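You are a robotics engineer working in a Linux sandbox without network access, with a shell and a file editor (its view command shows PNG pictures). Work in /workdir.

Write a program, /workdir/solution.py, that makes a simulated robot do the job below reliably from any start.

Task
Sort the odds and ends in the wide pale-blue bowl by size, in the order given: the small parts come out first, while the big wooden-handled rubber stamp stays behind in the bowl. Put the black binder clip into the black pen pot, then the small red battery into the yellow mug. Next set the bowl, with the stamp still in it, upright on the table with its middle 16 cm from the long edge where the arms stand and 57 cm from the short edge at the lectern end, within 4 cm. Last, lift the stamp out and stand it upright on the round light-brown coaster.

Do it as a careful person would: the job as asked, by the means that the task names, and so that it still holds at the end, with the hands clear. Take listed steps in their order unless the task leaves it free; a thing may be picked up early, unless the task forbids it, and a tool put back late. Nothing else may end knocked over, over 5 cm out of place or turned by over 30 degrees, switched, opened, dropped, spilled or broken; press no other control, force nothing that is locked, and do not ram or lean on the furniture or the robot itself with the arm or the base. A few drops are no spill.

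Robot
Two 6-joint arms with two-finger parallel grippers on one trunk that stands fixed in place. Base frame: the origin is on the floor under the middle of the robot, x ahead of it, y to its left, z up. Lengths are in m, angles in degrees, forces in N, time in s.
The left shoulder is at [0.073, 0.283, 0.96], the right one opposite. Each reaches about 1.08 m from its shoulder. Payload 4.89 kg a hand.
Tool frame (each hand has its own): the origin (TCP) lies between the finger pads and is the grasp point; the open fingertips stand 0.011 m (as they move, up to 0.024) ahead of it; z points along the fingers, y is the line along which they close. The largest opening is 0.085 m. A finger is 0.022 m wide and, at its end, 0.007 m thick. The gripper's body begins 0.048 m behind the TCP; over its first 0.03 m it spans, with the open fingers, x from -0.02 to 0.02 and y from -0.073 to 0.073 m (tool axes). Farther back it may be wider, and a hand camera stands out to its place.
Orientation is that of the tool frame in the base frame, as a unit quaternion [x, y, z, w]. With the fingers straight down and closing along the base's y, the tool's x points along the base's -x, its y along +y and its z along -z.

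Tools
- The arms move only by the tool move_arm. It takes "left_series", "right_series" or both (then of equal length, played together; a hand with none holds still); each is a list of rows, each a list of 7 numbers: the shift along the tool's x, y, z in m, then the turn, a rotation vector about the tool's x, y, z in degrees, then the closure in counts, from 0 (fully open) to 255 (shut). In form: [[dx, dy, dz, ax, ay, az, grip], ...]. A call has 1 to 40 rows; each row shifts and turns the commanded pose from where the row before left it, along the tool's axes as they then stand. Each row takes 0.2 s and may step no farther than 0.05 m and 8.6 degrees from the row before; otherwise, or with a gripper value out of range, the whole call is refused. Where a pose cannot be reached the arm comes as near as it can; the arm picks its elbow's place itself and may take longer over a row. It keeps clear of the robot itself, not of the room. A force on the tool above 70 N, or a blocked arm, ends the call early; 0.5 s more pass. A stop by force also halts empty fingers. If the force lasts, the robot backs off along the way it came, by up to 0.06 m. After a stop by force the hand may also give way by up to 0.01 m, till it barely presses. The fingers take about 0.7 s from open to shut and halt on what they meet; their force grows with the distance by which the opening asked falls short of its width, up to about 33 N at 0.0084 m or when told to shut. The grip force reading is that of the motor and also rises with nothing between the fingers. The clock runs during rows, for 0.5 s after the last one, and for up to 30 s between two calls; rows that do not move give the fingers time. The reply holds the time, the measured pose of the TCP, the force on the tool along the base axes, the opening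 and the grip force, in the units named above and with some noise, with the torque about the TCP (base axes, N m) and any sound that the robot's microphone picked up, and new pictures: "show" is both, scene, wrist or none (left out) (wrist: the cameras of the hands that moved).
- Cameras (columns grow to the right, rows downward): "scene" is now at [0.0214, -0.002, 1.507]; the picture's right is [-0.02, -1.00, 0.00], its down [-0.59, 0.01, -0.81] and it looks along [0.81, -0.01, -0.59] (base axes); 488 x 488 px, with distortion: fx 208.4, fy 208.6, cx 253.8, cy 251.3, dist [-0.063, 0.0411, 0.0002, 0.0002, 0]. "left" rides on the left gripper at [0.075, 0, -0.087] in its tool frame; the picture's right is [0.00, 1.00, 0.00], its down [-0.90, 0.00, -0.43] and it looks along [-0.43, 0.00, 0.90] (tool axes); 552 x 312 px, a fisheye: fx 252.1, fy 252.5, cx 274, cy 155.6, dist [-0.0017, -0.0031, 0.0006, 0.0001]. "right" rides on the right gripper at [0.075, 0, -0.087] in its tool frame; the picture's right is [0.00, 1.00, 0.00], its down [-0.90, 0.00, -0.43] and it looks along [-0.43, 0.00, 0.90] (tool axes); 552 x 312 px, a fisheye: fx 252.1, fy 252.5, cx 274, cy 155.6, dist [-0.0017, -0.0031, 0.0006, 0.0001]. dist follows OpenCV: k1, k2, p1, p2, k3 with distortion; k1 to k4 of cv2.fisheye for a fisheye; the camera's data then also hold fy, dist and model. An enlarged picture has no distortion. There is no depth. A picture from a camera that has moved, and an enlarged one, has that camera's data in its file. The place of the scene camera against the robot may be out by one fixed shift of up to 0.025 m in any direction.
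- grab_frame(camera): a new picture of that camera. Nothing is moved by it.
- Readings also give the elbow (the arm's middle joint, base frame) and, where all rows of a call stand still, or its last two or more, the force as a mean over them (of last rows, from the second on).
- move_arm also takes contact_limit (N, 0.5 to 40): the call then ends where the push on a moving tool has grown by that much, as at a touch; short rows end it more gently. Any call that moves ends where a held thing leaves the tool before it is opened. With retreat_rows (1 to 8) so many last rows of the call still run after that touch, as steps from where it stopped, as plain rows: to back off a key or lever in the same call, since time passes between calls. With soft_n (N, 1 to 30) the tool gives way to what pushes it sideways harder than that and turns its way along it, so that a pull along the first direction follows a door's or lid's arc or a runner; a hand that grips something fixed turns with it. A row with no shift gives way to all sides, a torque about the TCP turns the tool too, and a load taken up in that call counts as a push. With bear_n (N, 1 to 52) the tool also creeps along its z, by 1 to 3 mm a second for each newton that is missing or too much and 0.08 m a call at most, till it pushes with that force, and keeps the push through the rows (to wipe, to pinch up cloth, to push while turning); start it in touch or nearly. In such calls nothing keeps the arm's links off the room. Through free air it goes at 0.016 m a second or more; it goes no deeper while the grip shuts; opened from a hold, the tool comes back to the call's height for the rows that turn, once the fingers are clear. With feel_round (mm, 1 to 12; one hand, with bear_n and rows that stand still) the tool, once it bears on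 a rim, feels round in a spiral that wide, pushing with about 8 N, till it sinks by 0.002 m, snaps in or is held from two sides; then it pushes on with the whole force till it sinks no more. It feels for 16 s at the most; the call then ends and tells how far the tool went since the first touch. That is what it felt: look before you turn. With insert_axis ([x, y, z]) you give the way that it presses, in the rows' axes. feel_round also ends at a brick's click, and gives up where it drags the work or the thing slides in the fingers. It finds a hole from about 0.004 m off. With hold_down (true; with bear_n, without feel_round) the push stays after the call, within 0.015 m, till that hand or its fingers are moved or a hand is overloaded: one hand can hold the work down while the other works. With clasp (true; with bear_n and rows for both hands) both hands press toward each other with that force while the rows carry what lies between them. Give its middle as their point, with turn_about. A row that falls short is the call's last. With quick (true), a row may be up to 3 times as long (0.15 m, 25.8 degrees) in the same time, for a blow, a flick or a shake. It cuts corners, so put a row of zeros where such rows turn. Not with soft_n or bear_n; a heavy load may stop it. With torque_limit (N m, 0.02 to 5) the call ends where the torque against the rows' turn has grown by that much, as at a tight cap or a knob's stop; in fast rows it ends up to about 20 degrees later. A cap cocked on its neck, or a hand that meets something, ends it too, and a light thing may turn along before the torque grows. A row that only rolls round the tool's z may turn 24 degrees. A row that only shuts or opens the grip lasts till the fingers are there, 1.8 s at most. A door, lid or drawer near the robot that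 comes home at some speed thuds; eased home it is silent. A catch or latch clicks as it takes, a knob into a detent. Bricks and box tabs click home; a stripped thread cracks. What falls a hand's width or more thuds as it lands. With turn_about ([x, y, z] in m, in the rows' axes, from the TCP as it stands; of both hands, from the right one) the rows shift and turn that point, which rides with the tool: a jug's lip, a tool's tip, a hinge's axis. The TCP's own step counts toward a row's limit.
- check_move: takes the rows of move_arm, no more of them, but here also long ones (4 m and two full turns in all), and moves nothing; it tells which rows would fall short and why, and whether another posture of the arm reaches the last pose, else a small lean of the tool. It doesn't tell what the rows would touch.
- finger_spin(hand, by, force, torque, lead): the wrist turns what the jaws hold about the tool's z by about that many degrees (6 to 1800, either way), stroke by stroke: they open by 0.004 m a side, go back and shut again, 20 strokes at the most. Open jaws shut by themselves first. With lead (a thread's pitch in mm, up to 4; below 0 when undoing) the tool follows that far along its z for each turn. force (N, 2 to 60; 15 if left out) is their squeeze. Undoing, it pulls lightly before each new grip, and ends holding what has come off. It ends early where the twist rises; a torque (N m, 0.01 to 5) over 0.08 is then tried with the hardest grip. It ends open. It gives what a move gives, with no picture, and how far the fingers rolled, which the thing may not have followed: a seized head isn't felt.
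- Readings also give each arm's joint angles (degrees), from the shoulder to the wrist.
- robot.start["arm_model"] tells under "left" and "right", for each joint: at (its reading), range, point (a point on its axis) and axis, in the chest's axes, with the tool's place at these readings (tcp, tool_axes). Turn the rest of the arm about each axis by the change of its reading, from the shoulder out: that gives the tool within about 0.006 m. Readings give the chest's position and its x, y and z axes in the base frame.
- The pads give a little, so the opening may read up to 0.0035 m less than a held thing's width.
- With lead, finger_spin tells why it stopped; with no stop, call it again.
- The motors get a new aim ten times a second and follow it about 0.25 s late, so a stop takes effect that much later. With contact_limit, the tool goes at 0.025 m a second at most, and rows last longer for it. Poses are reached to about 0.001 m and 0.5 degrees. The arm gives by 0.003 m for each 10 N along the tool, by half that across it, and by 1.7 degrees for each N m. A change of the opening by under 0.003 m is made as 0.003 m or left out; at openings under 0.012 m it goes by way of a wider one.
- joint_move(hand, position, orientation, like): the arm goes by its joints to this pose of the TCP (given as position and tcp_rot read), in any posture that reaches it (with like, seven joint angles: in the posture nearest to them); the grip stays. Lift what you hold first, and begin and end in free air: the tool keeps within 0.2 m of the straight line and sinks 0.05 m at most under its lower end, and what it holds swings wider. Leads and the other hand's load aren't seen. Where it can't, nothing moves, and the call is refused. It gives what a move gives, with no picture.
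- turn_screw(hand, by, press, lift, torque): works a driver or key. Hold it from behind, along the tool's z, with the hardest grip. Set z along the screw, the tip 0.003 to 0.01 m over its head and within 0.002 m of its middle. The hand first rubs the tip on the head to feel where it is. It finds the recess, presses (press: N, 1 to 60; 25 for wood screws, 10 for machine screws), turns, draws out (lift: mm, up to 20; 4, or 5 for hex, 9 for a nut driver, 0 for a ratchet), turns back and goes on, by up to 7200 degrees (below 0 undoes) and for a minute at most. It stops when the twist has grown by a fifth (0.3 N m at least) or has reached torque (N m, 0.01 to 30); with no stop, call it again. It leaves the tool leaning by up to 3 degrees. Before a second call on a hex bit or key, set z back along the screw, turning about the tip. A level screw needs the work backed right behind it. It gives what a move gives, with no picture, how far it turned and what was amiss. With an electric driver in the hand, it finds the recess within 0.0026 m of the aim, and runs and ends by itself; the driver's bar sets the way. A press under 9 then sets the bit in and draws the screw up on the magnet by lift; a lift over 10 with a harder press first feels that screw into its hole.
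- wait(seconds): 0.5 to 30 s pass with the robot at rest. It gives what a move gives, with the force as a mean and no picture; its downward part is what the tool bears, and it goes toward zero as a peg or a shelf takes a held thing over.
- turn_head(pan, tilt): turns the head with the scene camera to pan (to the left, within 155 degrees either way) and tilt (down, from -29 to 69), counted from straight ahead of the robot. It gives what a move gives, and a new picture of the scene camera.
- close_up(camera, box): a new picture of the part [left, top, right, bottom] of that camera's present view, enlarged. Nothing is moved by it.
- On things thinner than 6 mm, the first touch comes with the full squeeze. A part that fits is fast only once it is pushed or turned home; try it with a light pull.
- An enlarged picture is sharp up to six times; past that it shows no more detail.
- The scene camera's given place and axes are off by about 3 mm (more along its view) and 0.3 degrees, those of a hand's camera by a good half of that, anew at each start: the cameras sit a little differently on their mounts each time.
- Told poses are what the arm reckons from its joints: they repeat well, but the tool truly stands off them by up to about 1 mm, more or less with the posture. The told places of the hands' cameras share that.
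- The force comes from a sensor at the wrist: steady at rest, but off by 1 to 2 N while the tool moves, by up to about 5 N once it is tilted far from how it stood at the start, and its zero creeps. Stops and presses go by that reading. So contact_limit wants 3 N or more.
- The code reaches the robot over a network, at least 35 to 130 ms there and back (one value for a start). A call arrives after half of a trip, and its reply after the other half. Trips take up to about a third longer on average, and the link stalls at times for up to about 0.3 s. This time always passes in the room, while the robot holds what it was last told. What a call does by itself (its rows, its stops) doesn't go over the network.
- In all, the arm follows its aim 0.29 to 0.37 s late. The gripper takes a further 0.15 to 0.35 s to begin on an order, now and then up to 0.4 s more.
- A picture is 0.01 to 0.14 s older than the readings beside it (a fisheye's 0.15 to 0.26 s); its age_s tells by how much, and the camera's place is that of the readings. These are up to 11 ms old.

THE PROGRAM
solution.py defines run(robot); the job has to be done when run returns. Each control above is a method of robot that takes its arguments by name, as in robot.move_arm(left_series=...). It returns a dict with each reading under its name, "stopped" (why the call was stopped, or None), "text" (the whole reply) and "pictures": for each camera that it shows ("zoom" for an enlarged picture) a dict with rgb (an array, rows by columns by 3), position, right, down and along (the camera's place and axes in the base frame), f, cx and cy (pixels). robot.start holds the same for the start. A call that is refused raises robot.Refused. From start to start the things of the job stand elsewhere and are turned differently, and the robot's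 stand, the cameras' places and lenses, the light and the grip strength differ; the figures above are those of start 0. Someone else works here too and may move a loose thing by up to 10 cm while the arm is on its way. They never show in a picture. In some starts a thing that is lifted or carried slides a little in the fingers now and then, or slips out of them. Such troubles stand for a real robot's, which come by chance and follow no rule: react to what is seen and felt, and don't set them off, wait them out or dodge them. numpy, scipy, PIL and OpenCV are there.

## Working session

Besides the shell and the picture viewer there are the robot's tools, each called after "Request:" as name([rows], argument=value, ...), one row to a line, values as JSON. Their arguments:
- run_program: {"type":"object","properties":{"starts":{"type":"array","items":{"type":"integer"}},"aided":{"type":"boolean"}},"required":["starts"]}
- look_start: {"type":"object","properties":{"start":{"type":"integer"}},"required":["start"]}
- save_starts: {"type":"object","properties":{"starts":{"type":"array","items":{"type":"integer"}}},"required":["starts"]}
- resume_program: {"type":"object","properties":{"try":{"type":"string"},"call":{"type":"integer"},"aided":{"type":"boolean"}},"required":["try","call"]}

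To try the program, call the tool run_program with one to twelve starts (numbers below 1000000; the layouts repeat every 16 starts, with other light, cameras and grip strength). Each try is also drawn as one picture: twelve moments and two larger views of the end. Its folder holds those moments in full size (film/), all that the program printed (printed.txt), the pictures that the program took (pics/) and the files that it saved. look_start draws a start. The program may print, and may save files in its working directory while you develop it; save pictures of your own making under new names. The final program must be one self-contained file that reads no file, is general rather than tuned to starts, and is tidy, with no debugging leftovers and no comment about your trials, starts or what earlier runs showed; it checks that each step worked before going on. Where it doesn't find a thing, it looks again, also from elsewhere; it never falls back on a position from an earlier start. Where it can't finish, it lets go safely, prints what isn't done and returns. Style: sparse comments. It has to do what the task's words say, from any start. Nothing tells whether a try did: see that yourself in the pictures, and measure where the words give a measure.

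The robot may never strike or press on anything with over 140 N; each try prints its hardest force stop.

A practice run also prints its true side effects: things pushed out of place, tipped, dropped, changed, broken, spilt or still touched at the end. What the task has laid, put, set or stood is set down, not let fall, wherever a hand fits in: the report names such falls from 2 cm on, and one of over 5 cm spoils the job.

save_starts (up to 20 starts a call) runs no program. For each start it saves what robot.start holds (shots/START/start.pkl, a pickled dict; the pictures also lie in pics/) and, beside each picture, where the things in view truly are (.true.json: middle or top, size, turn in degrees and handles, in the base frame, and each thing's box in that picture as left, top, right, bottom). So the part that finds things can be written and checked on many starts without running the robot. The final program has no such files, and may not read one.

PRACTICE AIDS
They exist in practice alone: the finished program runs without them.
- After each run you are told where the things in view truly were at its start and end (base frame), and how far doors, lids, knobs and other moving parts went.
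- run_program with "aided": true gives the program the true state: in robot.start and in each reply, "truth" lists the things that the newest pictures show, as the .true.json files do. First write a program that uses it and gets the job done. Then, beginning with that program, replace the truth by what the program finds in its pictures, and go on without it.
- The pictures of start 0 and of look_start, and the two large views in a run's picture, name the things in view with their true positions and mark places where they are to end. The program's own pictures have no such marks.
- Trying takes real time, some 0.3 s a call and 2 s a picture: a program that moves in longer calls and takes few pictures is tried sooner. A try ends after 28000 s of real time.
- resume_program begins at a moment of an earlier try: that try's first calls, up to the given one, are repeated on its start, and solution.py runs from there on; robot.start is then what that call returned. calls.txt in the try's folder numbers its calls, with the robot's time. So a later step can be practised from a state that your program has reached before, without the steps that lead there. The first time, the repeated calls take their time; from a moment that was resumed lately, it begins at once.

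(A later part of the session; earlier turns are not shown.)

```bash
cd /workdir; cmp solution.py /tmp/final_v1.py && echo same; for s in 100 106 108 102 104; do echo == $s; ls runs/026_start$s; cat runs/026_start$s/printed.txt; done; cat mont.py
```

```text
same
== 100
calls.txt
film
film.png
pics
printed.txt
solution.py
All done.
== 106
calls.txt
film
film.png
pics
printed.txt
solution.py
All done.
== 108
calls.txt
film
film.png
pics
printed.txt
solution.py
All done.
== 102
calls.txt
film
film.png
pics
printed.txt
solution.py
All done.
== 104
calls.txt
film
film.png
pics
printed.txt
solution.py
All done.
import sys,cv2,numpy as np
def mont(fs,out,cols=3,w=552):
    ims=[cv2.imread(f) if isinstance(f,str) else f for f in fs]
    ims=[cv2.resize(i,(w,int(i.shape[0]*w/i.shape[1])),interpolation=cv2.INTER_AREA if i.shape[1]>w else cv2.INTER_CUBIC) for i in ims]
    for i,f in zip(ims,fs):
        if isinstance(f,str): cv2.putText(i,f.split('/')[-1][:-4],(3,12),0,.4,(0,255,0),1)
    rows=[]
    for k in range(0,len(ims),cols):
        r=ims[k:k+cols];h=max(i.shape[0] for i in r)
        r=[np.pad(i,((0,h-i.shape[0]),(0,0),(0,0))) for i in r]+[np.zeros((h,w,3),np.uint8)]*(cols-len(r))
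        rows.append(np.hstack(r))
    cv2.imwrite(out,np.vstack(rows))
if __name__=='__main__': mont(sys.argv[3:],'/workdir/v/m.png',int(sys.argv[1]),int(sys.argv[2]))
```

```bash
cd /workdir; cat runs/026_start102/calls.txt | cut -c1-200; ls runs/026_start102/pics | grep png | tr '\n' ' '
```

```text
1 3.1 s move_arm
2 6.4 s move_arm
3 10.0 s move_arm
4 10.1 s close_up
5 14.8 s move_arm
6 16.1 s move_arm
7 16.2 s close_up
8 19.9 s move_arm
9 21.0 s turn_head
10 21.1 s close_up
11 21.3 s close_up
12 21.4 s close_up
13 27.2 s move_arm
14 27.3 s close_up
15 31.0 s move_arm
16 31.1 s close_up
17 37.7 s move_arm
18 37.8 s close_up
19 44.1 s move_arm
20 50.0 s move_arm
21 50.1 s close_up
22 55.0 s move_arm
23 57.7 s move_arm
24 60.3 s move_arm
25 65.1 s move_arm
26 65.2 s close_up
27 69.0 s move_arm
28 70.7 s move_arm
29 73.0 s move_arm
30 74.5 s move_arm
31 76.9 s move_arm
32 77.0 s close_up
33 81.7 s move_arm
34 83.0 s move_arm
35 86.5 s move_arm
36 86.6 s close_up
37 91.6 s move_arm
38 91.7 s close_up
39 97.6 s move_arm
40 97.7 s close_up
41 103.0 s move_arm
42 107.3 s move_arm
43 107.5 s close_up
44 112.4 s move_arm
45 115.2 s move_arm
46 117.7 s move_arm
47 121.6 s move_arm
48 123.2 s move_arm
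49 124.9 s move_arm
50 127.1 s move_arm
51 127.2 s close_up
52 129.8 s move_arm
53 129.9 s close_up
54 133.0 s move_arm
55 133.1 s close_up
56 136.8 s move_arm
57 139.3 s move_arm
58 139.4 s close_up
59 144.5 s move_arm
60 147.2 s move_arm
61 149.9 s move_arm
62 153.9 s move_arm
63 154.0 s close_up
64 157.8 s move_arm
65 159.1 s move_arm
66 161.4 s move_arm
67 163.2 s move_arm
68 165.1 s move_arm
69 165.2 s close_up
70 169.0 s move_arm
71 172.9 s move_arm
72 173.0 s close_up
73 176.9 s move_arm
74 177.1 s close_up
75 179.8 s move_arm
76 179.8 s close_up
77 182.9 s move_arm
78 187.2 s move_arm
79 187.3 s close_up
80 191.8 s move_arm
81 194.7 s move_arm
82 196.6 s move_arm
83 200.5 s move_arm
84 202.8 s move_arm
85 204.3 s move_arm
86 206.8 s move_arm
87 208.5 s move_arm
88 211.2 s move_arm
89 211.3 s close_up
90 213.8 s move_arm
91 213.9 s close_up
92 220.4 s move_arm
93 220.5 s close_up
94 224.0 s move_arm
95 224.1 s close_up
96 227.2 s move_arm
97 227.3 s close_up
98 230.1 s move_arm
99 235.8 s move_arm
100 235.9 s close_up
101 239.4 s move_arm
102 242.6 s move_arm
103 244.9 s move_arm
104 248.0 s move_arm
105 251.3 s move_arm
106 251.4 s close_up
107 253.6 s move_arm
108 254.9 s move_arm
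109 257.0 s move_arm
110 258.5 s move_arm
111 264.3 s move_arm
112 264.4 s close_up
113 266.1 s move_arm
114 266.3 s close_up
115 271.3 s move_arm
116 271.4 s close_up
117 275.6 s move_arm
118 275.7 s close_up
119 279.9 s move_arm
000_left.png 000_right.png 000_scene.png 005_zoom.png 009_zoom.png 012_scene.png 013_zoom.png 014_zoom.png 015_zoom.png 018_zoom.png 020_zoom.png 023_zoom.png 028_zoom.png 035_zoom.png 043_zoom.png 048_zoom.png 051_zoom.png 054_zoom.png 058_zoom.png 068_zoom.png 071_zoom.png 073_zoom.png 077_zoom.png 084_zoom.png 091_zoom.png 095_zoom.png 097_zoom.png 099_zoom.png 103_zoom.png 115_zoom.png 117_zoom.png 120_zoom.png 122_zoom.png 124_zoom.png 128_zoom.png 135_zoom.png 141_zoom.png 144_zoom.png 146_zoom.png 148_zoom.png 
```

```bash
cd /workdir; python mont.py 5 330 $(ls runs/026_start102/pics/*_zoom.png | sed -n 5,29p); cp v/m.png v/m102.png; for s in 100 106 108; do echo == $s; ls runs/026_start$s/pics | grep png | tr '\n' ' '; echo; done
```

```text
== 100
000_left.png 000_right.png 000_scene.png 005_zoom.png 008_zoom.png 011_scene.png 012_zoom.png 013_zoom.png 014_zoom.png 018_zoom.png 022_zoom.png 025_zoom.png 030_zoom.png 038_zoom.png 046_zoom.png 051_zoom.png 054_zoom.png 057_zoom.png 061_zoom.png 067_zoom.png 075_zoom.png 080_zoom.png 082_zoom.png 084_zoom.png 088_zoom.png 100_zoom.png 103_zoom.png 105_zoom.png 108_zoom.png 110_zoom.png 114_zoom.png 121_zoom.png 128_zoom.png 130_zoom.png 132_zoom.png 134_zoom.png 
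== 106
000_left.png 000_right.png 000_scene.png 005_zoom.png 008_zoom.png 010_scene.png 011_zoom.png 012_zoom.png 013_zoom.png 016_zoom.png 018_zoom.png 021_zoom.png 026_zoom.png 034_zoom.png 042_zoom.png 046_zoom.png 048_zoom.png 051_zoom.png 055_zoom.png 063_zoom.png 070_zoom.png 074_zoom.png 076_zoom.png 079_zoom.png 082_zoom.png 095_zoom.png 097_zoom.png 099_zoom.png 102_zoom.png 104_zoom.png 107_zoom.png 115_zoom.png 122_zoom.png 124_zoom.png 126_zoom.png 128_zoom.png 
== 108
000_left.png 000_right.png 000_scene.png 005_zoom.png 009_zoom.png 011_scene.png 012_zoom.png 013_zoom.png 014_zoom.png 017_zoom.png 019_zoom.png 022_zoom.png 027_zoom.png 035_zoom.png 043_zoom.png 048_zoom.png 051_zoom.png 053_zoom.png 056_zoom.png 060_zoom.png 066_zoom.png 074_zoom.png 078_zoom.png 080_zoom.png 082_zoom.png 086_zoom.png 099_zoom.png 101_zoom.png 103_zoom.png 106_zoom.png 108_zoom.png 112_zoom.png 119_zoom.png 126_zoom.png 128_zoom.png 131_zoom.png 133_zoom.png 
```

View /workdir/v/m102.png

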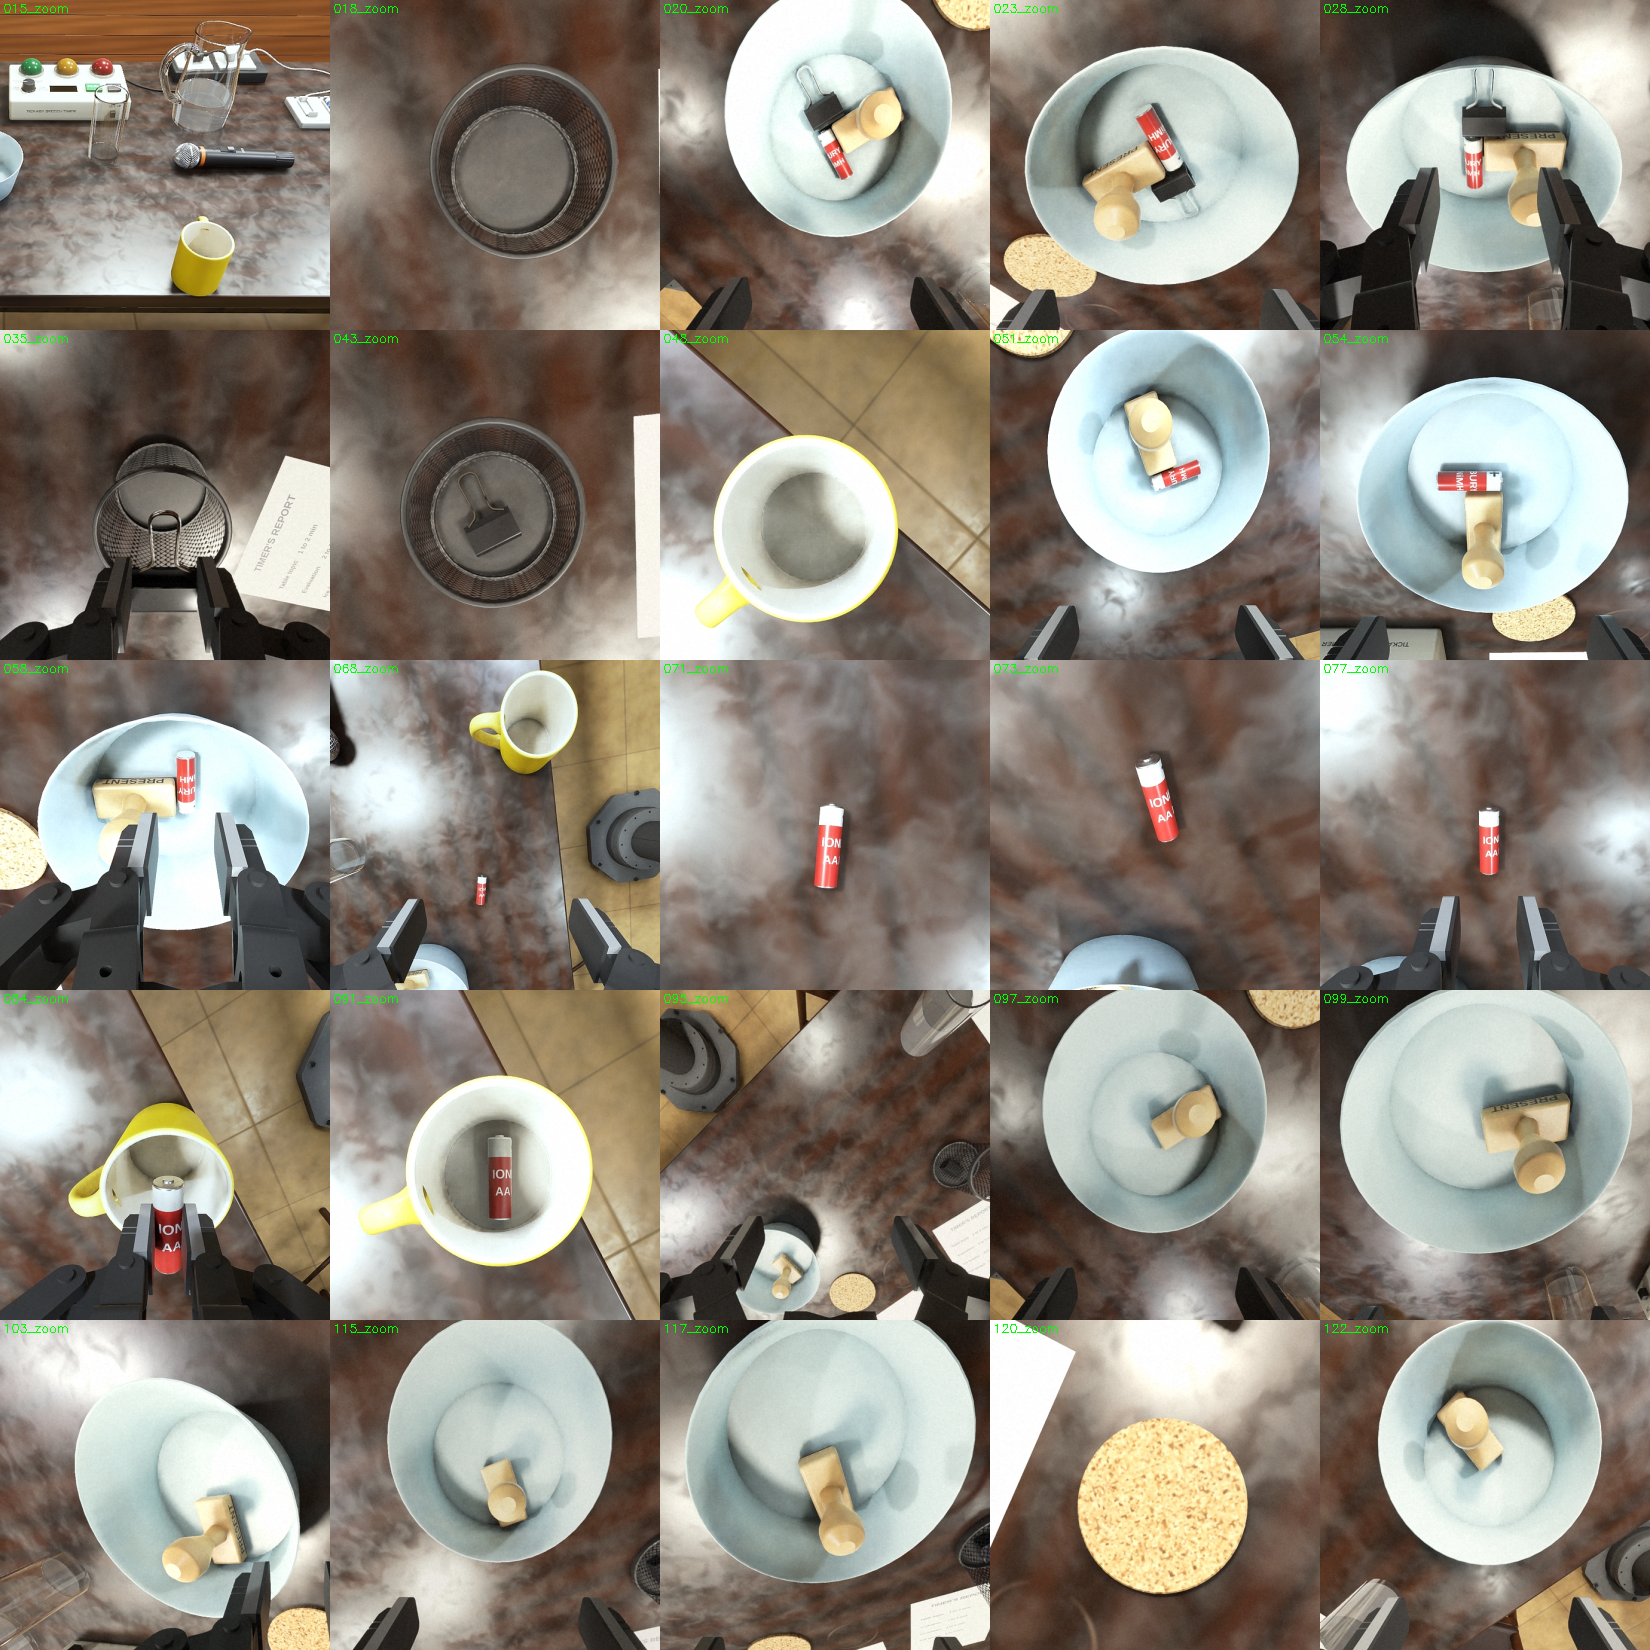

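```bash
cd /workdir; R=runs/026_start; python mont.py 6 275 ${R}100/pics/{046,061,067,075,080,134}_zoom.png ${R}106/pics/{042,055,063,070,074,128}_zoom.png ${R}108/pics/{043,060,066,074,078,133}_zoom.png; cp v/m.png v/m3.png; for s in 100 101 102 103 104 105 106 107 108 109 110 111; do echo $s $(tail -1 ${R}$s/calls.txt); done
```

```text
100 108 257.3 s move_arm
101 103 235.2 s move_arm
102 119 279.9 s move_arm
103 105 239.0 s move_arm
104 108 265.7 s move_arm
105 103 257.2 s move_arm
106 103 248.0 s move_arm
107 105 245.3 s move_arm
108 107 256.6 s move_arm
109 105 239.4 s move_arm
110 103 244.0 s move_arm
111 103 238.0 s move_arm
```

View /workdir/v/m3.png

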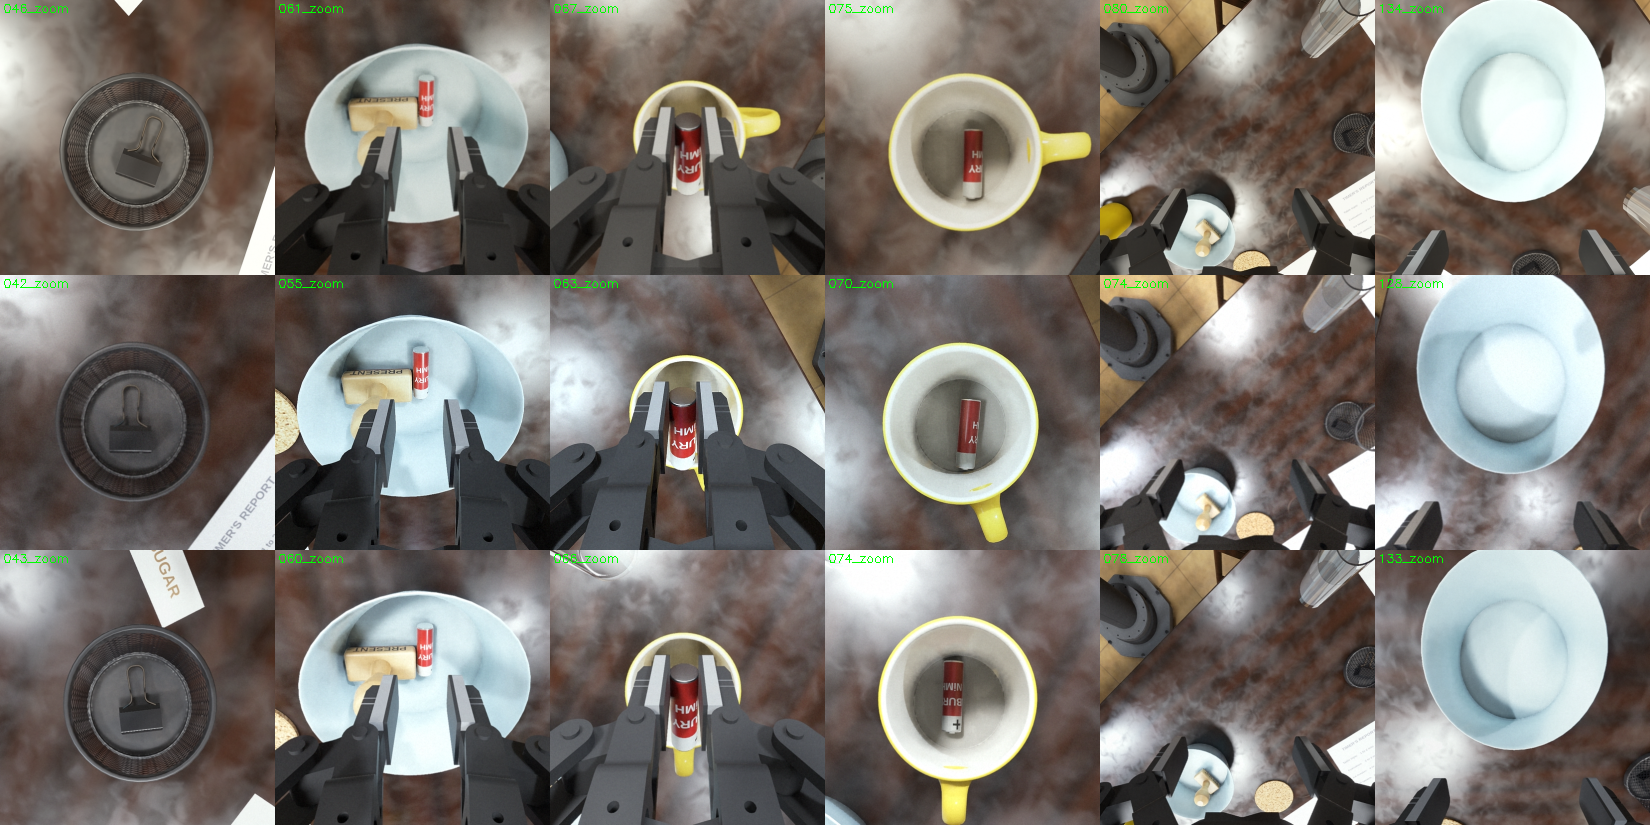

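Request:
run_program(starts=[112,113,114,115,116,117,118,119,120,121,122,123], aided=false)

```text
start 112: the program ran to its end; ended at 348 s after 131 calls; force stops 0; side effects: none; picture: runs/027_start112/film.png
truly, at the start (base frame, m): binder clip middle [0.85, 0.038, 0.762], turned -1.0 degrees; pen pot middle [0.936, 0.173, 0.799], turned -68.0 degrees; rechargeable cell middle [0.841, -0.016, 0.761], turned 0.0 degrees; mug middle [0.743, -0.335, 0.797], turned -32.0 degrees; rinsing bowl middle [0.85, 0.0, 0.783], turned 0.0 degrees; meeting table top [0.94, -0.243, 0.75], turned 0.0 degrees; rubber stamp middle [0.881, -0.005, 0.792], turned 0.0 degrees; coaster middle [1.028, 0.041, 0.753], turned -114.0 degrees; water glass middle [0.71, 0.43, 0.81], turned 0.0 degrees
truly, at the end (base frame, m): binder clip middle [0.932, 0.177, 0.762], turned 51.0 degrees; pen pot middle [0.937, 0.175, 0.799], turned -68.0 degrees; mug middle [0.743, -0.335, 0.797], turned -32.0 degrees; rinsing bowl middle [0.739, 0.217, 0.783], turned 4.0 degrees; meeting table top [0.94, -0.243, 0.75], turned 0.0 degrees; rubber stamp middle [1.029, 0.041, 0.794], turned 109.0 degrees; coaster middle [1.028, 0.041, 0.753], turned -114.0 degrees; water glass middle [0.71, 0.43, 0.81], turned 0.0 degrees
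truly, parts that move: phone stopwatch key slides from 0 (shut) to 1 (open) mm: -0 at the start, -0 to -0 on the way, -0 at the end; speech length dial turns from 0 (shut) to 180 (open) degrees: 0 at the start, 0 to 0 on the way, 0 at the end; start and stop key slides from 0 (shut) to 2 (open) mm: -0 at the start, -0 to -0 on the way, -0 at the end; timer power switch slides from 0 (shut) to 12 (open) mm: 0 at the start, 0 to 0 on the way, 0 at the end
All done.

start 113: the program ran to its end; ended at 288 s after 118 calls; force stops 0; side effects: none; picture: runs/027_start113/film.png
truly, at the start (base frame, m): binder clip middle [0.85, 0.038, 0.762], turned -1.0 degrees; pen pot middle [0.936, 0.223, 0.799], turned -140.0 degrees; rechargeable cell middle [0.841, -0.016, 0.761], turned 0.0 degrees; mug middle [0.777, -0.301, 0.797], turned -142.0 degrees; rinsing bowl middle [0.85, 0.0, 0.783], turned 0.0 degrees; meeting table top [0.94, -0.243, 0.75], turned 0.0 degrees; rubber stamp middle [0.881, -0.005, 0.792], turned 0.0 degrees; coaster middle [1.032, 0.036, 0.753], turned 173.0 degrees
truly, at the end (base frame, m): binder clip middle [0.93, 0.229, 0.762], turned 25.0 degrees; pen pot middle [0.936, 0.223, 0.799], turned -140.0 degrees; mug middle [0.777, -0.301, 0.797], turned -142.0 degrees; rinsing bowl middle [0.737, 0.215, 0.783], turned 2.0 degrees; meeting table top [0.94, -0.243, 0.75], turned 0.0 degrees; rubber stamp middle [1.03, 0.036, 0.794], turned 110.0 degrees; coaster middle [1.032, 0.036, 0.753], turned 173.0 degrees; water glass middle [0.71, 0.43, 0.81], turned 0.0 degrees
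truly, parts that move: phone stopwatch key slides from 0 (shut) to 1 (open) mm: -0 at the start, -0 to -0 on the way, -0 at the end; speech length dial turns from 0 (shut) to 180 (open) degrees: 0 at the start, 0 to 0 on the way, 0 at the end; start and stop key slides from 0 (shut) to 2 (open) mm: -0 at the start, -0 to -0 on the way, -0 at the end; timer power switch slides from 0 (shut) to 12 (open) mm: 0 at the start, 0 to 0 on the way, 0 at the end
All done.

start 114: the program ran to its end; ended at 242 s after 106 calls; force stops 0; side effects: none; picture: runs/027_start114/film.png
truly, at the start (base frame, m): binder clip middle [0.8, 0.088, 0.762], turned -1.0 degrees; pen pot middle [0.968, 0.235, 0.799], turned -48.0 degrees; rechargeable cell middle [0.791, 0.034, 0.761], turned 0.0 degrees; mug middle [0.644, -0.323, 0.797], turned -44.0 degrees; rinsing bowl middle [0.8, 0.05, 0.783], turned 0.0 degrees; meeting table top [0.89, -0.192, 0.75], turned 0.0 degrees; rubber stamp middle [0.831, 0.045, 0.792], turned 0.0 degrees; coaster middle [0.97, 0.101, 0.753], turned 71.0 degrees; water glass middle [0.66, 0.48, 0.81], turned 0.0 degrees; agenda middle [0.66, 0.632, 0.75], its own corners [[0.562, 0.549, 0.751], [0.771, 0.567, 0.75], [0.758, 0.715, 0.75], [0.549, 0.697, 0.75]], 100% lying open; sugar sachet middle [0.815, 0.575, 0.752], turned -35.0 degrees
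truly, at the end (base frame, m): binder clip middle [0.964, 0.239, 0.762], turned 27.0 degrees; pen pot middle [0.968, 0.236, 0.799], turned -48.0 degrees; rechargeable cell middle [0.642, -0.315, 0.764], turned -30.0 degrees; mug middle [0.644, -0.324, 0.797], turned -44.0 degrees; rinsing bowl middle [0.695, 0.261, 0.783], turned -4.0 degrees; meeting table top [0.89, -0.192, 0.75], turned 0.0 degrees; rubber stamp middle [0.97, 0.101, 0.794], turned -30.0 degrees; coaster middle [0.97, 0.101, 0.753], turned 71.0 degrees; water glass middle [0.66, 0.48, 0.81], turned 0.0 degrees; agenda middle [0.66, 0.632, 0.75], its own corners [[0.562, 0.549, 0.751], [0.771, 0.567, 0.75], [0.758, 0.715, 0.75], [0.549, 0.697, 0.75]], 100% lying open
truly, parts that move: phone stopwatch key slides from 0 (shut) to 1 (open) mm: -0 at the start, -0 to -0 on the way, -0 at the end; speech length dial turns from 0 (shut) to 180 (open) degrees: 0 at the start, 0 to 0 on the way, 0 at the end; start and stop key slides from 0 (shut) to 2 (open) mm: -0 at the start, -0 to -0 on the way, -0 at the end; timer power switch slides from 0 (shut) to 12 (open) mm: 0 at the start, 0 to 0 on the way, 0 at the end; reset key slides from 0 (shut) to 2 (open) mm: -0 at the start, -0 to -0 on the way, -0 at the end
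All done.

start 115: the program ran to its end; ended at 246 s after 109 calls; force stops 0; side effects: none; picture: runs/027_start115/film.png
truly, at the start (base frame, m): binder clip middle [0.75, 0.138, 0.762], turned -1.0 degrees; pen pot middle [0.837, 0.418, 0.799], turned 93.0 degrees; rechargeable cell middle [0.741, 0.084, 0.761], turned 0.0 degrees; mug middle [0.669, -0.093, 0.797], turned -98.0 degrees; rinsing bowl middle [0.75, 0.1, 0.783], turned 0.0 degrees; meeting table top [0.84, -0.143, 0.75], turned 0.0 degrees; rubber stamp middle [0.781, 0.095, 0.792], turned 0.0 degrees; coaster middle [0.931, 0.188, 0.753], turned -173.0 degrees; water glass middle [0.61, 0.53, 0.81], turned 0.0 degrees
truly, at the end (base frame, m): binder clip middle [0.834, 0.423, 0.762], turned 29.0 degrees; pen pot middle [0.837, 0.418, 0.799], turned 93.0 degrees; rechargeable cell middle [0.665, -0.069, 0.764], turned -29.0 degrees; mug middle [0.669, -0.093, 0.797], turned -98.0 degrees; rinsing bowl middle [0.642, 0.31, 0.783], turned 0.0 degrees; meeting table top [0.84, -0.143, 0.75], turned 0.0 degrees; rubber stamp middle [0.932, 0.188, 0.794], turned -30.0 degrees; coaster middle [0.931, 0.188, 0.753], turned -173.0 degrees; water glass middle [0.61, 0.53, 0.81], turned 0.0 degrees; bell plunger middle [0.6, -0.75, 0.809], slid to -0.0 (shut 0.0, open 0.006); agenda middle [0.61, 0.682, 0.75], its own corners [[0.512, 0.599, 0.751], [0.721, 0.617, 0.75], [0.708, 0.765, 0.75], [0.499, 0.747, 0.75]], 100% lying open
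truly, parts that move: bell plunger slides from 0 (shut) to 6 (open) mm: -0 at the start, -0 to -0 on the way, -0 at the end; phone stopwatch key slides from 0 (shut) to 1 (open) mm: -0 at the start, -0 to -0 on the way, -0 at the end; speech length dial turns from 0 (shut) to 180 (open) degrees: 0 at the start, 0 to 0 on the way, 0 at the end; start and stop key slides from 0 (shut) to 2 (open) mm: -0 at the start, -0 to -0 on the way, -0 at the end; timer power switch slides from 0 (shut) to 12 (open) mm: 0 at the start, 0 to 0 on the way, 0 at the end; reset key slides from 0 (shut) to 2 (open) mm: -0 at the start, -0 to -0 on the way, -0 at the end
All done.

start 116: the program ran to its end; ended at 255 s after 108 calls; force stops 0; side effects: none; picture: runs/027_start116/film.png
truly, at the start (base frame, m): binder clip middle [0.8, 0.088, 0.762], turned -1.0 degrees; pen pot middle [0.857, 0.442, 0.799], turned -100.0 degrees; rechargeable cell middle [0.791, 0.034, 0.761], turned 0.0 degrees; mug middle [0.643, -0.114, 0.797], turned -145.0 degrees; rinsing bowl middle [0.8, 0.05, 0.783], turned 0.0 degrees; meeting table top [0.89, -0.192, 0.75], turned 0.0 degrees; rubber stamp middle [0.831, 0.045, 0.792], turned 0.0 degrees; coaster middle [0.99, 0.055, 0.753], turned 0.0 degrees; water glass middle [0.66, 0.48, 0.81], turned 0.0 degrees; tall glass middle [0.88, -0.2, 0.825], turned 0.0 degrees
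truly, at the end (base frame, m): binder clip middle [0.851, 0.448, 0.762], turned 36.0 degrees; pen pot middle [0.856, 0.441, 0.799], turned -101.0 degrees; rechargeable cell middle [0.645, -0.109, 0.764], turned -155.0 degrees; mug middle [0.643, -0.114, 0.797], turned -145.0 degrees; rinsing bowl middle [0.694, 0.259, 0.783], turned -4.0 degrees; meeting table top [0.89, -0.192, 0.75], turned 0.0 degrees; rubber stamp middle [0.99, 0.052, 0.794], turned -20.0 degrees; coaster middle [0.99, 0.055, 0.753], turned 0.0 degrees; water glass middle [0.66, 0.48, 0.81], turned 0.0 degrees; agenda middle [0.66, 0.632, 0.75], its own corners [[0.562, 0.549, 0.751], [0.771, 0.567, 0.75], [0.758, 0.715, 0.75], [0.549, 0.697, 0.75]], 100% lying open
truly, parts that move: phone stopwatch key slides from 0 (shut) to 1 (open) mm: -0 at the start, -0 to -0 on the way, -0 at the end; speech length dial turns from 0 (shut) to 180 (open) degrees: 0 at the start, 0 to 0 on the way, 0 at the end; start and stop key slides from 0 (shut) to 2 (open) mm: -0 at the start, -0 to -0 on the way, -0 at the end; timer power switch slides from 0 (shut) to 12 (open) mm: 0 at the start, 0 to 0 on the way, 0 at the end
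All done.

start 117: the program ran to its end; ended at 253 s after 110 calls; force stops 0; side effects: none; picture: runs/027_start117/film.png
truly, at the start (base frame, m): binder clip middle [0.75, 0.138, 0.762], turned -1.0 degrees; pen pot middle [0.852, 0.378, 0.799], turned -176.0 degrees; rechargeable cell middle [0.741, 0.084, 0.761], turned 0.0 degrees; mug middle [0.535, -0.025, 0.797], turned 114.0 degrees; rinsing bowl middle [0.75, 0.1, 0.783], turned 0.0 degrees; meeting table top [0.84, -0.143, 0.75], turned 0.0 degrees; rubber stamp middle [0.781, 0.095, 0.792], turned 0.0 degrees; coaster middle [0.938, 0.244, 0.753], turned -81.0 degrees; water glass middle [0.61, 0.53, 0.81], turned 0.0 degrees; sugar sachet middle [0.765, 0.625, 0.752], turned -35.0 degrees; agenda middle [0.61, 0.682, 0.75], its own corners [[0.512, 0.599, 0.751], [0.721, 0.617, 0.75], [0.708, 0.765, 0.75], [0.499, 0.747, 0.75]], 100% lying open
truly, at the end (base frame, m): binder clip middle [0.853, 0.386, 0.762], turned 19.0 degrees; pen pot middle [0.852, 0.378, 0.799], turned -176.0 degrees; rechargeable cell middle [0.551, -0.048, 0.764], turned -29.0 degrees; mug middle [0.535, -0.025, 0.797], turned 114.0 degrees; rinsing bowl middle [0.647, 0.311, 0.783], turned -3.0 degrees; meeting table top [0.84, -0.143, 0.75], turned 0.0 degrees; rubber stamp middle [0.938, 0.245, 0.794], turned -22.0 degrees; coaster middle [0.938, 0.244, 0.753], turned -81.0 degrees; water glass middle [0.61, 0.53, 0.81], turned 0.0 degrees; bell plunger middle [0.6, -0.75, 0.809], slid to -0.0 (shut 0.0, open 0.006); agenda middle [0.61, 0.682, 0.75], its own corners [[0.512, 0.599, 0.751], [0.721, 0.617, 0.75], [0.708, 0.765, 0.75], [0.499, 0.747, 0.75]], 100% lying open
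truly, parts that move: bell plunger slides from 0 (shut) to 6 (open) mm: -0 at the start, -0 to -0 on the way, -0 at the end; phone stopwatch key slides from 0 (shut) to 1 (open) mm: -0 at the start, -0 to -0 on the way, -0 at the end; speech length dial turns from 0 (shut) to 180 (open) degrees: 0 at the start, 0 to 0 on the way, 0 at the end; start and stop key slides from 0 (shut) to 2 (open) mm: -0 at the start, -0 to -0 on the way, -0 at the end; timer power switch slides from 0 (shut) to 12 (open) mm: 0 at the start, 0 to 0 on the way, 0 at the end; reset key slides from 0 (shut) to 2 (open) mm: -0 at the start, -0 to -0 on the way, -0 at the end
All done.

start 118: the program ran to its end; ended at 637 s after 274 calls; force stops 0; side effects: coaster was pushed out of place; picture: runs/027_start118/film.png
truly, at the start (base frame, m): binder clip middle [0.85, 0.088, 0.762], turned -1.0 degrees; pen pot middle [0.92, 0.419, 0.799], turned 22.0 degrees; rechargeable cell middle [0.841, 0.034, 0.761], turned 0.0 degrees; mug middle [0.634, -0.315, 0.797], turned -11.0 degrees; rinsing bowl middle [0.85, 0.05, 0.783], turned 0.0 degrees; meeting table top [0.94, -0.192, 0.75], turned 0.0 degrees; rubber stamp middle [0.881, 0.045, 0.792], turned 0.0 degrees; coaster middle [1.021, 0.105, 0.753], turned -41.0 degrees; water glass middle [0.71, 0.48, 0.81], turned 0.0 degrees
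truly, at the end (base frame, m): binder clip middle [0.914, 0.419, 0.762], turned 57.0 degrees; pen pot middle [0.92, 0.419, 0.799], turned 22.0 degrees; rechargeable cell middle [0.617, -0.304, 0.764], turned -30.0 degrees; mug middle [0.634, -0.315, 0.797], turned -11.0 degrees; rinsing bowl middle [0.985, 0.129, 0.783], turned 5.0 degrees; meeting table top [0.94, -0.192, 0.75], turned 0.0 degrees; rubber stamp middle [0.852, 0.049, 0.788], turned -121.0 degrees; coaster middle [1.086, 0.069, 0.753], turned -38.0 degrees; water glass middle [0.71, 0.48, 0.81], turned 0.0 degrees
truly, parts that move: phone stopwatch key slides from 0 (shut) to 1 (open) mm: -0 at the start, -0 to -0 on the way, -0 at the end; speech length dial turns from 0 (shut) to 180 (open) degrees: 0 at the start, 0 to 0 on the way, 0 at the end; timer power switch slides from 0 (shut) to 12 (open) mm: 0 at the start, 0 to 0 on the way, 0 at the end; start and stop key slides from 0 (shut) to 2 (open) mm: -0 at the start, -0 to -0 on the way, -0 at the end; reset key slides from 0 (shut) to 2 (open) mm: -0 at the start, -0 to -0 on the way, -0 at the end
Stopped: the stamp could not be moved.
Not done: the stamp does not stand on the coaster.

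start 119: the program ran to its end; ended at 246 s after 105 calls; force stops 0; side effects: none; picture: runs/027_start119/film.png
truly, at the start (base frame, m): binder clip middle [0.8, 0.138, 0.762], turned -1.0 degrees; pen pot middle [0.82, 0.5, 0.799], turned -177.0 degrees; rechargeable cell middle [0.791, 0.084, 0.761], turned 0.0 degrees; mug middle [0.646, -0.073, 0.797], turned 50.0 degrees; rinsing bowl middle [0.8, 0.1, 0.783], turned 0.0 degrees; meeting table top [0.89, -0.143, 0.75], turned 0.0 degrees; rubber stamp middle [0.831, 0.095, 0.792], turned 0.0 degrees; coaster middle [0.991, 0.202, 0.753], turned -88.0 degrees; tall glass middle [0.88, -0.15, 0.825], turned 0.0 degrees; water glass middle [0.66, 0.53, 0.81], turned 0.0 degrees; orange-ringed microphone middle [0.85, -0.387, 0.772], turned 90.0 degrees
truly, at the end (base frame, m): binder clip middle [0.819, 0.507, 0.762], turned 16.0 degrees; pen pot middle [0.819, 0.5, 0.799], turned -177.0 degrees; rechargeable cell middle [0.624, -0.083, 0.764], turned -33.0 degrees; mug middle [0.646, -0.073, 0.797], turned 50.0 degrees; rinsing bowl middle [0.684, 0.314, 0.783], turned 6.0 degrees; meeting table top [0.89, -0.143, 0.75], turned 0.0 degrees; rubber stamp middle [0.992, 0.201, 0.794], turned -30.0 degrees; coaster middle [0.991, 0.202, 0.753], turned -88.0 degrees; water glass middle [0.66, 0.53, 0.81], turned 0.0 degrees
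truly, parts that move: bell plunger slides from 0 (shut) to 6 (open) mm: -0 at the start, -0 to -0 on the way, -0 at the end; phone stopwatch key slides from 0 (shut) to 1 (open) mm: -0 at the start, -0 to -0 on the way, -0 at the end; speech length dial turns from 0 (shut) to 180 (open) degrees: 0 at the start, 0 to 0 on the way, 0 at the end; start and stop key slides from 0 (shut) to 2 (open) mm: -0 at the start, -0 to -0 on the way, -0 at the end; timer power switch slides from 0 (shut) to 12 (open) mm: 0 at the start, 0 to 0 on the way, 0 at the end; reset key slides from 0 (shut) to 2 (open) mm: -0 at the start, -0 to -0 on the way, -0 at the end
All done.

start 120: the program ran to its end; ended at 253 s after 104 calls; force stops 0; side effects: none; picture: runs/027_start120/film.png
truly, at the start (base frame, m): binder clip middle [0.85, 0.138, 0.762], turned -1.0 degrees; pen pot middle [0.933, 0.262, 0.799], turned 176.0 degrees; rechargeable cell middle [0.841, 0.084, 0.761], turned 0.0 degrees; mug middle [0.749, -0.347, 0.797], turned -110.0 degrees; rinsing bowl middle [0.85, 0.1, 0.783], turned 0.0 degrees; meeting table top [0.94, -0.143, 0.75], turned 0.0 degrees; rubber stamp middle [0.881, 0.095, 0.792], turned 0.0 degrees; coaster middle [1.04, 0.105, 0.753], turned 0.0 degrees; water glass middle [0.71, 0.53, 0.81], turned 0.0 degrees
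truly, at the end (base frame, m): binder clip middle [0.932, 0.267, 0.762], turned 30.0 degrees; pen pot middle [0.933, 0.263, 0.799], turned 176.0 degrees; rechargeable cell middle [0.748, -0.326, 0.764], turned -34.0 degrees; mug middle [0.749, -0.347, 0.797], turned -110.0 degrees; rinsing bowl middle [0.734, 0.312, 0.783], turned 4.0 degrees; meeting table top [0.94, -0.143, 0.75], turned 0.0 degrees; rubber stamp middle [1.039, 0.103, 0.794], turned 19.0 degrees; coaster middle [1.04, 0.105, 0.753], turned 0.0 degrees; water glass middle [0.71, 0.53, 0.81], turned 0.0 degrees
truly, parts that move: phone stopwatch key slides from 0 (shut) to 1 (open) mm: -0 at the start, -0 to -0 on the way, -0 at the end; speech length dial turns from 0 (shut) to 180 (open) degrees: 0 at the start, 0 to 0 on the way, 0 at the end; start and stop key slides from 0 (shut) to 2 (open) mm: -0 at the start, -0 to -0 on the way, -0 at the end; bell plunger slides from 0 (shut) to 6 (open) mm: -0 at the start, -0 to -0 on the way, -0 at the end; timer power switch slides from 0 (shut) to 12 (open) mm: 0 at the start, 0 to 0 on the way, 0 at the end; reset key slides from 0 (shut) to 2 (open) mm: -0 at the start, -0 to -0 on the way, -0 at the end
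All done.

start 121: the program ran to its end; ended at 279 s after 118 calls; force stops 0; side effects: none; picture: runs/027_start121/film.png
truly, at the start (base frame, m): binder clip middle [0.85, 0.038, 0.762], turned -1.0 degrees; pen pot middle [0.952, 0.395, 0.799], turned -69.0 degrees; rechargeable cell middle [0.841, -0.016, 0.761], turned 0.0 degrees; mug middle [0.745, -0.168, 0.797], turned 115.0 degrees; rinsing bowl middle [0.85, 0.0, 0.783], turned 0.0 degrees; meeting table top [0.94, -0.243, 0.75], turned 0.0 degrees; rubber stamp middle [0.881, -0.005, 0.792], turned 0.0 degrees; coaster middle [0.94, 0.157, 0.753], turned 8.0 degrees; tall glass middle [0.93, -0.25, 0.825], turned 0.0 degrees; water glass middle [0.71, 0.43, 0.81], turned 0.0 degrees; orange-ringed microphone middle [0.9, -0.487, 0.772], turned 90.0 degrees
truly, at the end (base frame, m): binder clip middle [0.948, 0.401, 0.762], turned 30.0 degrees; pen pot middle [0.952, 0.395, 0.799], turned -69.0 degrees; mug middle [0.744, -0.168, 0.797], turned 115.0 degrees; rinsing bowl middle [0.734, 0.216, 0.783], turned -9.0 degrees; meeting table top [0.94, -0.243, 0.75], turned 0.0 degrees; rubber stamp middle [0.977, 0.081, 0.794], turned 0.0 degrees; coaster middle [0.977, 0.082, 0.753], turned 8.0 degrees; water glass middle [0.71, 0.43, 0.81], turned 0.0 degrees
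truly, parts that move: phone stopwatch key slides from 0 (shut) to 1 (open) mm: -0 at the start, -0 to -0 on the way, -0 at the end; speech length dial turns from 0 (shut) to 180 (open) degrees: 0 at the start, 0 to 0 on the way, 0 at the end; start and stop key slides from 0 (shut) to 2 (open) mm: -0 at the start, -0 to -0 on the way, -0 at the end; timer power switch slides from 0 (shut) to 12 (open) mm: 0 at the start, 0 to 0 on the way, 0 at the end; reset key slides from 0 (shut) to 2 (open) mm: -0 at the start, -0 to -0 on the way, -0 at the end
All done.

start 122: the program ran to its end; ended at 379 s after 155 calls; force stops 0; side effects: none; picture: runs/027_start122/film.png
truly, at the start (base frame, m): binder clip middle [0.8, 0.088, 0.762], turned -1.0 degrees; pen pot middle [0.871, 0.413, 0.799], turned -19.0 degrees; rechargeable cell middle [0.791, 0.034, 0.761], turned 0.0 degrees; mug middle [0.654, -0.33, 0.797], turned 77.0 degrees; rinsing bowl middle [0.8, 0.05, 0.783], turned 0.0 degrees; meeting table top [0.89, -0.192, 0.75], turned 0.0 degrees; rubber stamp middle [0.831, 0.045, 0.792], turned 0.0 degrees; coaster middle [0.966, 0.086, 0.753], turned 0.0 degrees
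truly, at the end (base frame, m): binder clip middle [0.866, 0.419, 0.762], turned 29.0 degrees; pen pot middle [0.871, 0.413, 0.799], turned -19.0 degrees; rechargeable cell middle [0.653, -0.348, 0.764], turned 18.0 degrees; mug middle [0.654, -0.329, 0.797], turned 77.0 degrees; rinsing bowl middle [0.695, 0.259, 0.783], turned -4.0 degrees; meeting table top [0.89, -0.192, 0.75], turned 0.0 degrees; rubber stamp middle [0.968, 0.084, 0.794], turned -31.0 degrees; coaster middle [0.966, 0.086, 0.753], turned 0.0 degrees; water glass middle [0.66, 0.48, 0.81], turned 0.0 degrees; agenda middle [0.66, 0.632, 0.75], its own corners [[0.562, 0.549, 0.751], [0.771, 0.567, 0.75], [0.758, 0.715, 0.75], [0.549, 0.697, 0.75]], 100% lying open
truly, parts that move: phone stopwatch key slides from 0 (shut) to 1 (open) mm: -0 at the start, -0 to -0 on the way, -0 at the end; speech length dial turns from 0 (shut) to 180 (open) degrees: 0 at the start, 0 to 0 on the way, 0 at the end; start and stop key slides from 0 (shut) to 2 (open) mm: -0 at the start, -0 to -0 on the way, -0 at the end; reset key slides from 0 (shut) to 2 (open) mm: -0 at the start, -0 to -0 on the way, -0 at the end; bell plunger slides from 0 (shut) to 6 (open) mm: -0 at the start, -0 to -0 on the way, -0 at the end; timer power switch slides from 0 (shut) to 12 (open) mm: 0 at the start, 0 to 0 on the way, 0 at the end
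All done.

start 123: the program ran to its end; ended at 242 s after 105 calls; force stops 0; side effects: none; picture: runs/027_start123/film.png
truly, at the start (base frame, m): binder clip middle [0.8, 0.088, 0.762], turned -1.0 degrees; pen pot middle [0.864, 0.421, 0.799], turned -22.0 degrees; rechargeable cell middle [0.791, 0.034, 0.761], turned 0.0 degrees; mug middle [0.672, -0.12, 0.797], turned -11.0 degrees; rinsing bowl middle [0.8, 0.05, 0.783], turned 0.0 degrees; meeting table top [0.89, -0.192, 0.75], turned 0.0 degrees; rubber stamp middle [0.831, 0.045, 0.792], turned 0.0 degrees; coaster middle [0.987, 0.114, 0.753], turned 163.0 degrees; water glass middle [0.66, 0.48, 0.81], turned 0.0 degrees; agenda middle [0.66, 0.632, 0.75], its own corners [[0.562, 0.549, 0.751], [0.771, 0.567, 0.75], [0.758, 0.715, 0.75], [0.549, 0.697, 0.75]], 100% lying open; sugar sachet middle [0.815, 0.575, 0.752], turned -35.0 degrees
truly, at the end (base frame, m): binder clip middle [0.857, 0.427, 0.762], turned 32.0 degrees; pen pot middle [0.862, 0.42, 0.799], turned -21.0 degrees; rechargeable cell middle [0.651, -0.116, 0.764], turned 24.0 degrees; mug middle [0.672, -0.121, 0.797], turned -11.0 degrees; rinsing bowl middle [0.694, 0.258, 0.783], turned -4.0 degrees; meeting table top [0.89, -0.192, 0.75], turned 0.0 degrees; rubber stamp middle [0.987, 0.113, 0.794], turned -1.0 degrees; coaster middle [0.987, 0.114, 0.753], turned 163.0 degrees; water glass middle [0.66, 0.48, 0.81], turned 0.0 degrees; agenda middle [0.66, 0.632, 0.75], its own corners [[0.562, 0.549, 0.751], [0.771, 0.567, 0.75], [0.758, 0.715, 0.75], [0.549, 0.697, 0.75]], 100% lying open
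truly, parts that move: phone stopwatch key slides from 0 (shut) to 1 (open) mm: -0 at the start, -0 to -0 on the way, -0 at the end; speech length dial turns from 0 (shut) to 180 (open) degrees: 0 at the start, 0 to 0 on the way, 0 at the end; start and stop key slides from 0 (shut) to 2 (open) mm: -0 at the start, -0 to -0 on the way, -0 at the end; timer power switch slides from 0 (shut) to 12 (open) mm: 0 at the start, 0 to 0 on the way, 0 at the end; reset key slides from 0 (shut) to 2 (open) mm: -0 at the start, -0 to -0 on the way, -0 at the end
All done.
```

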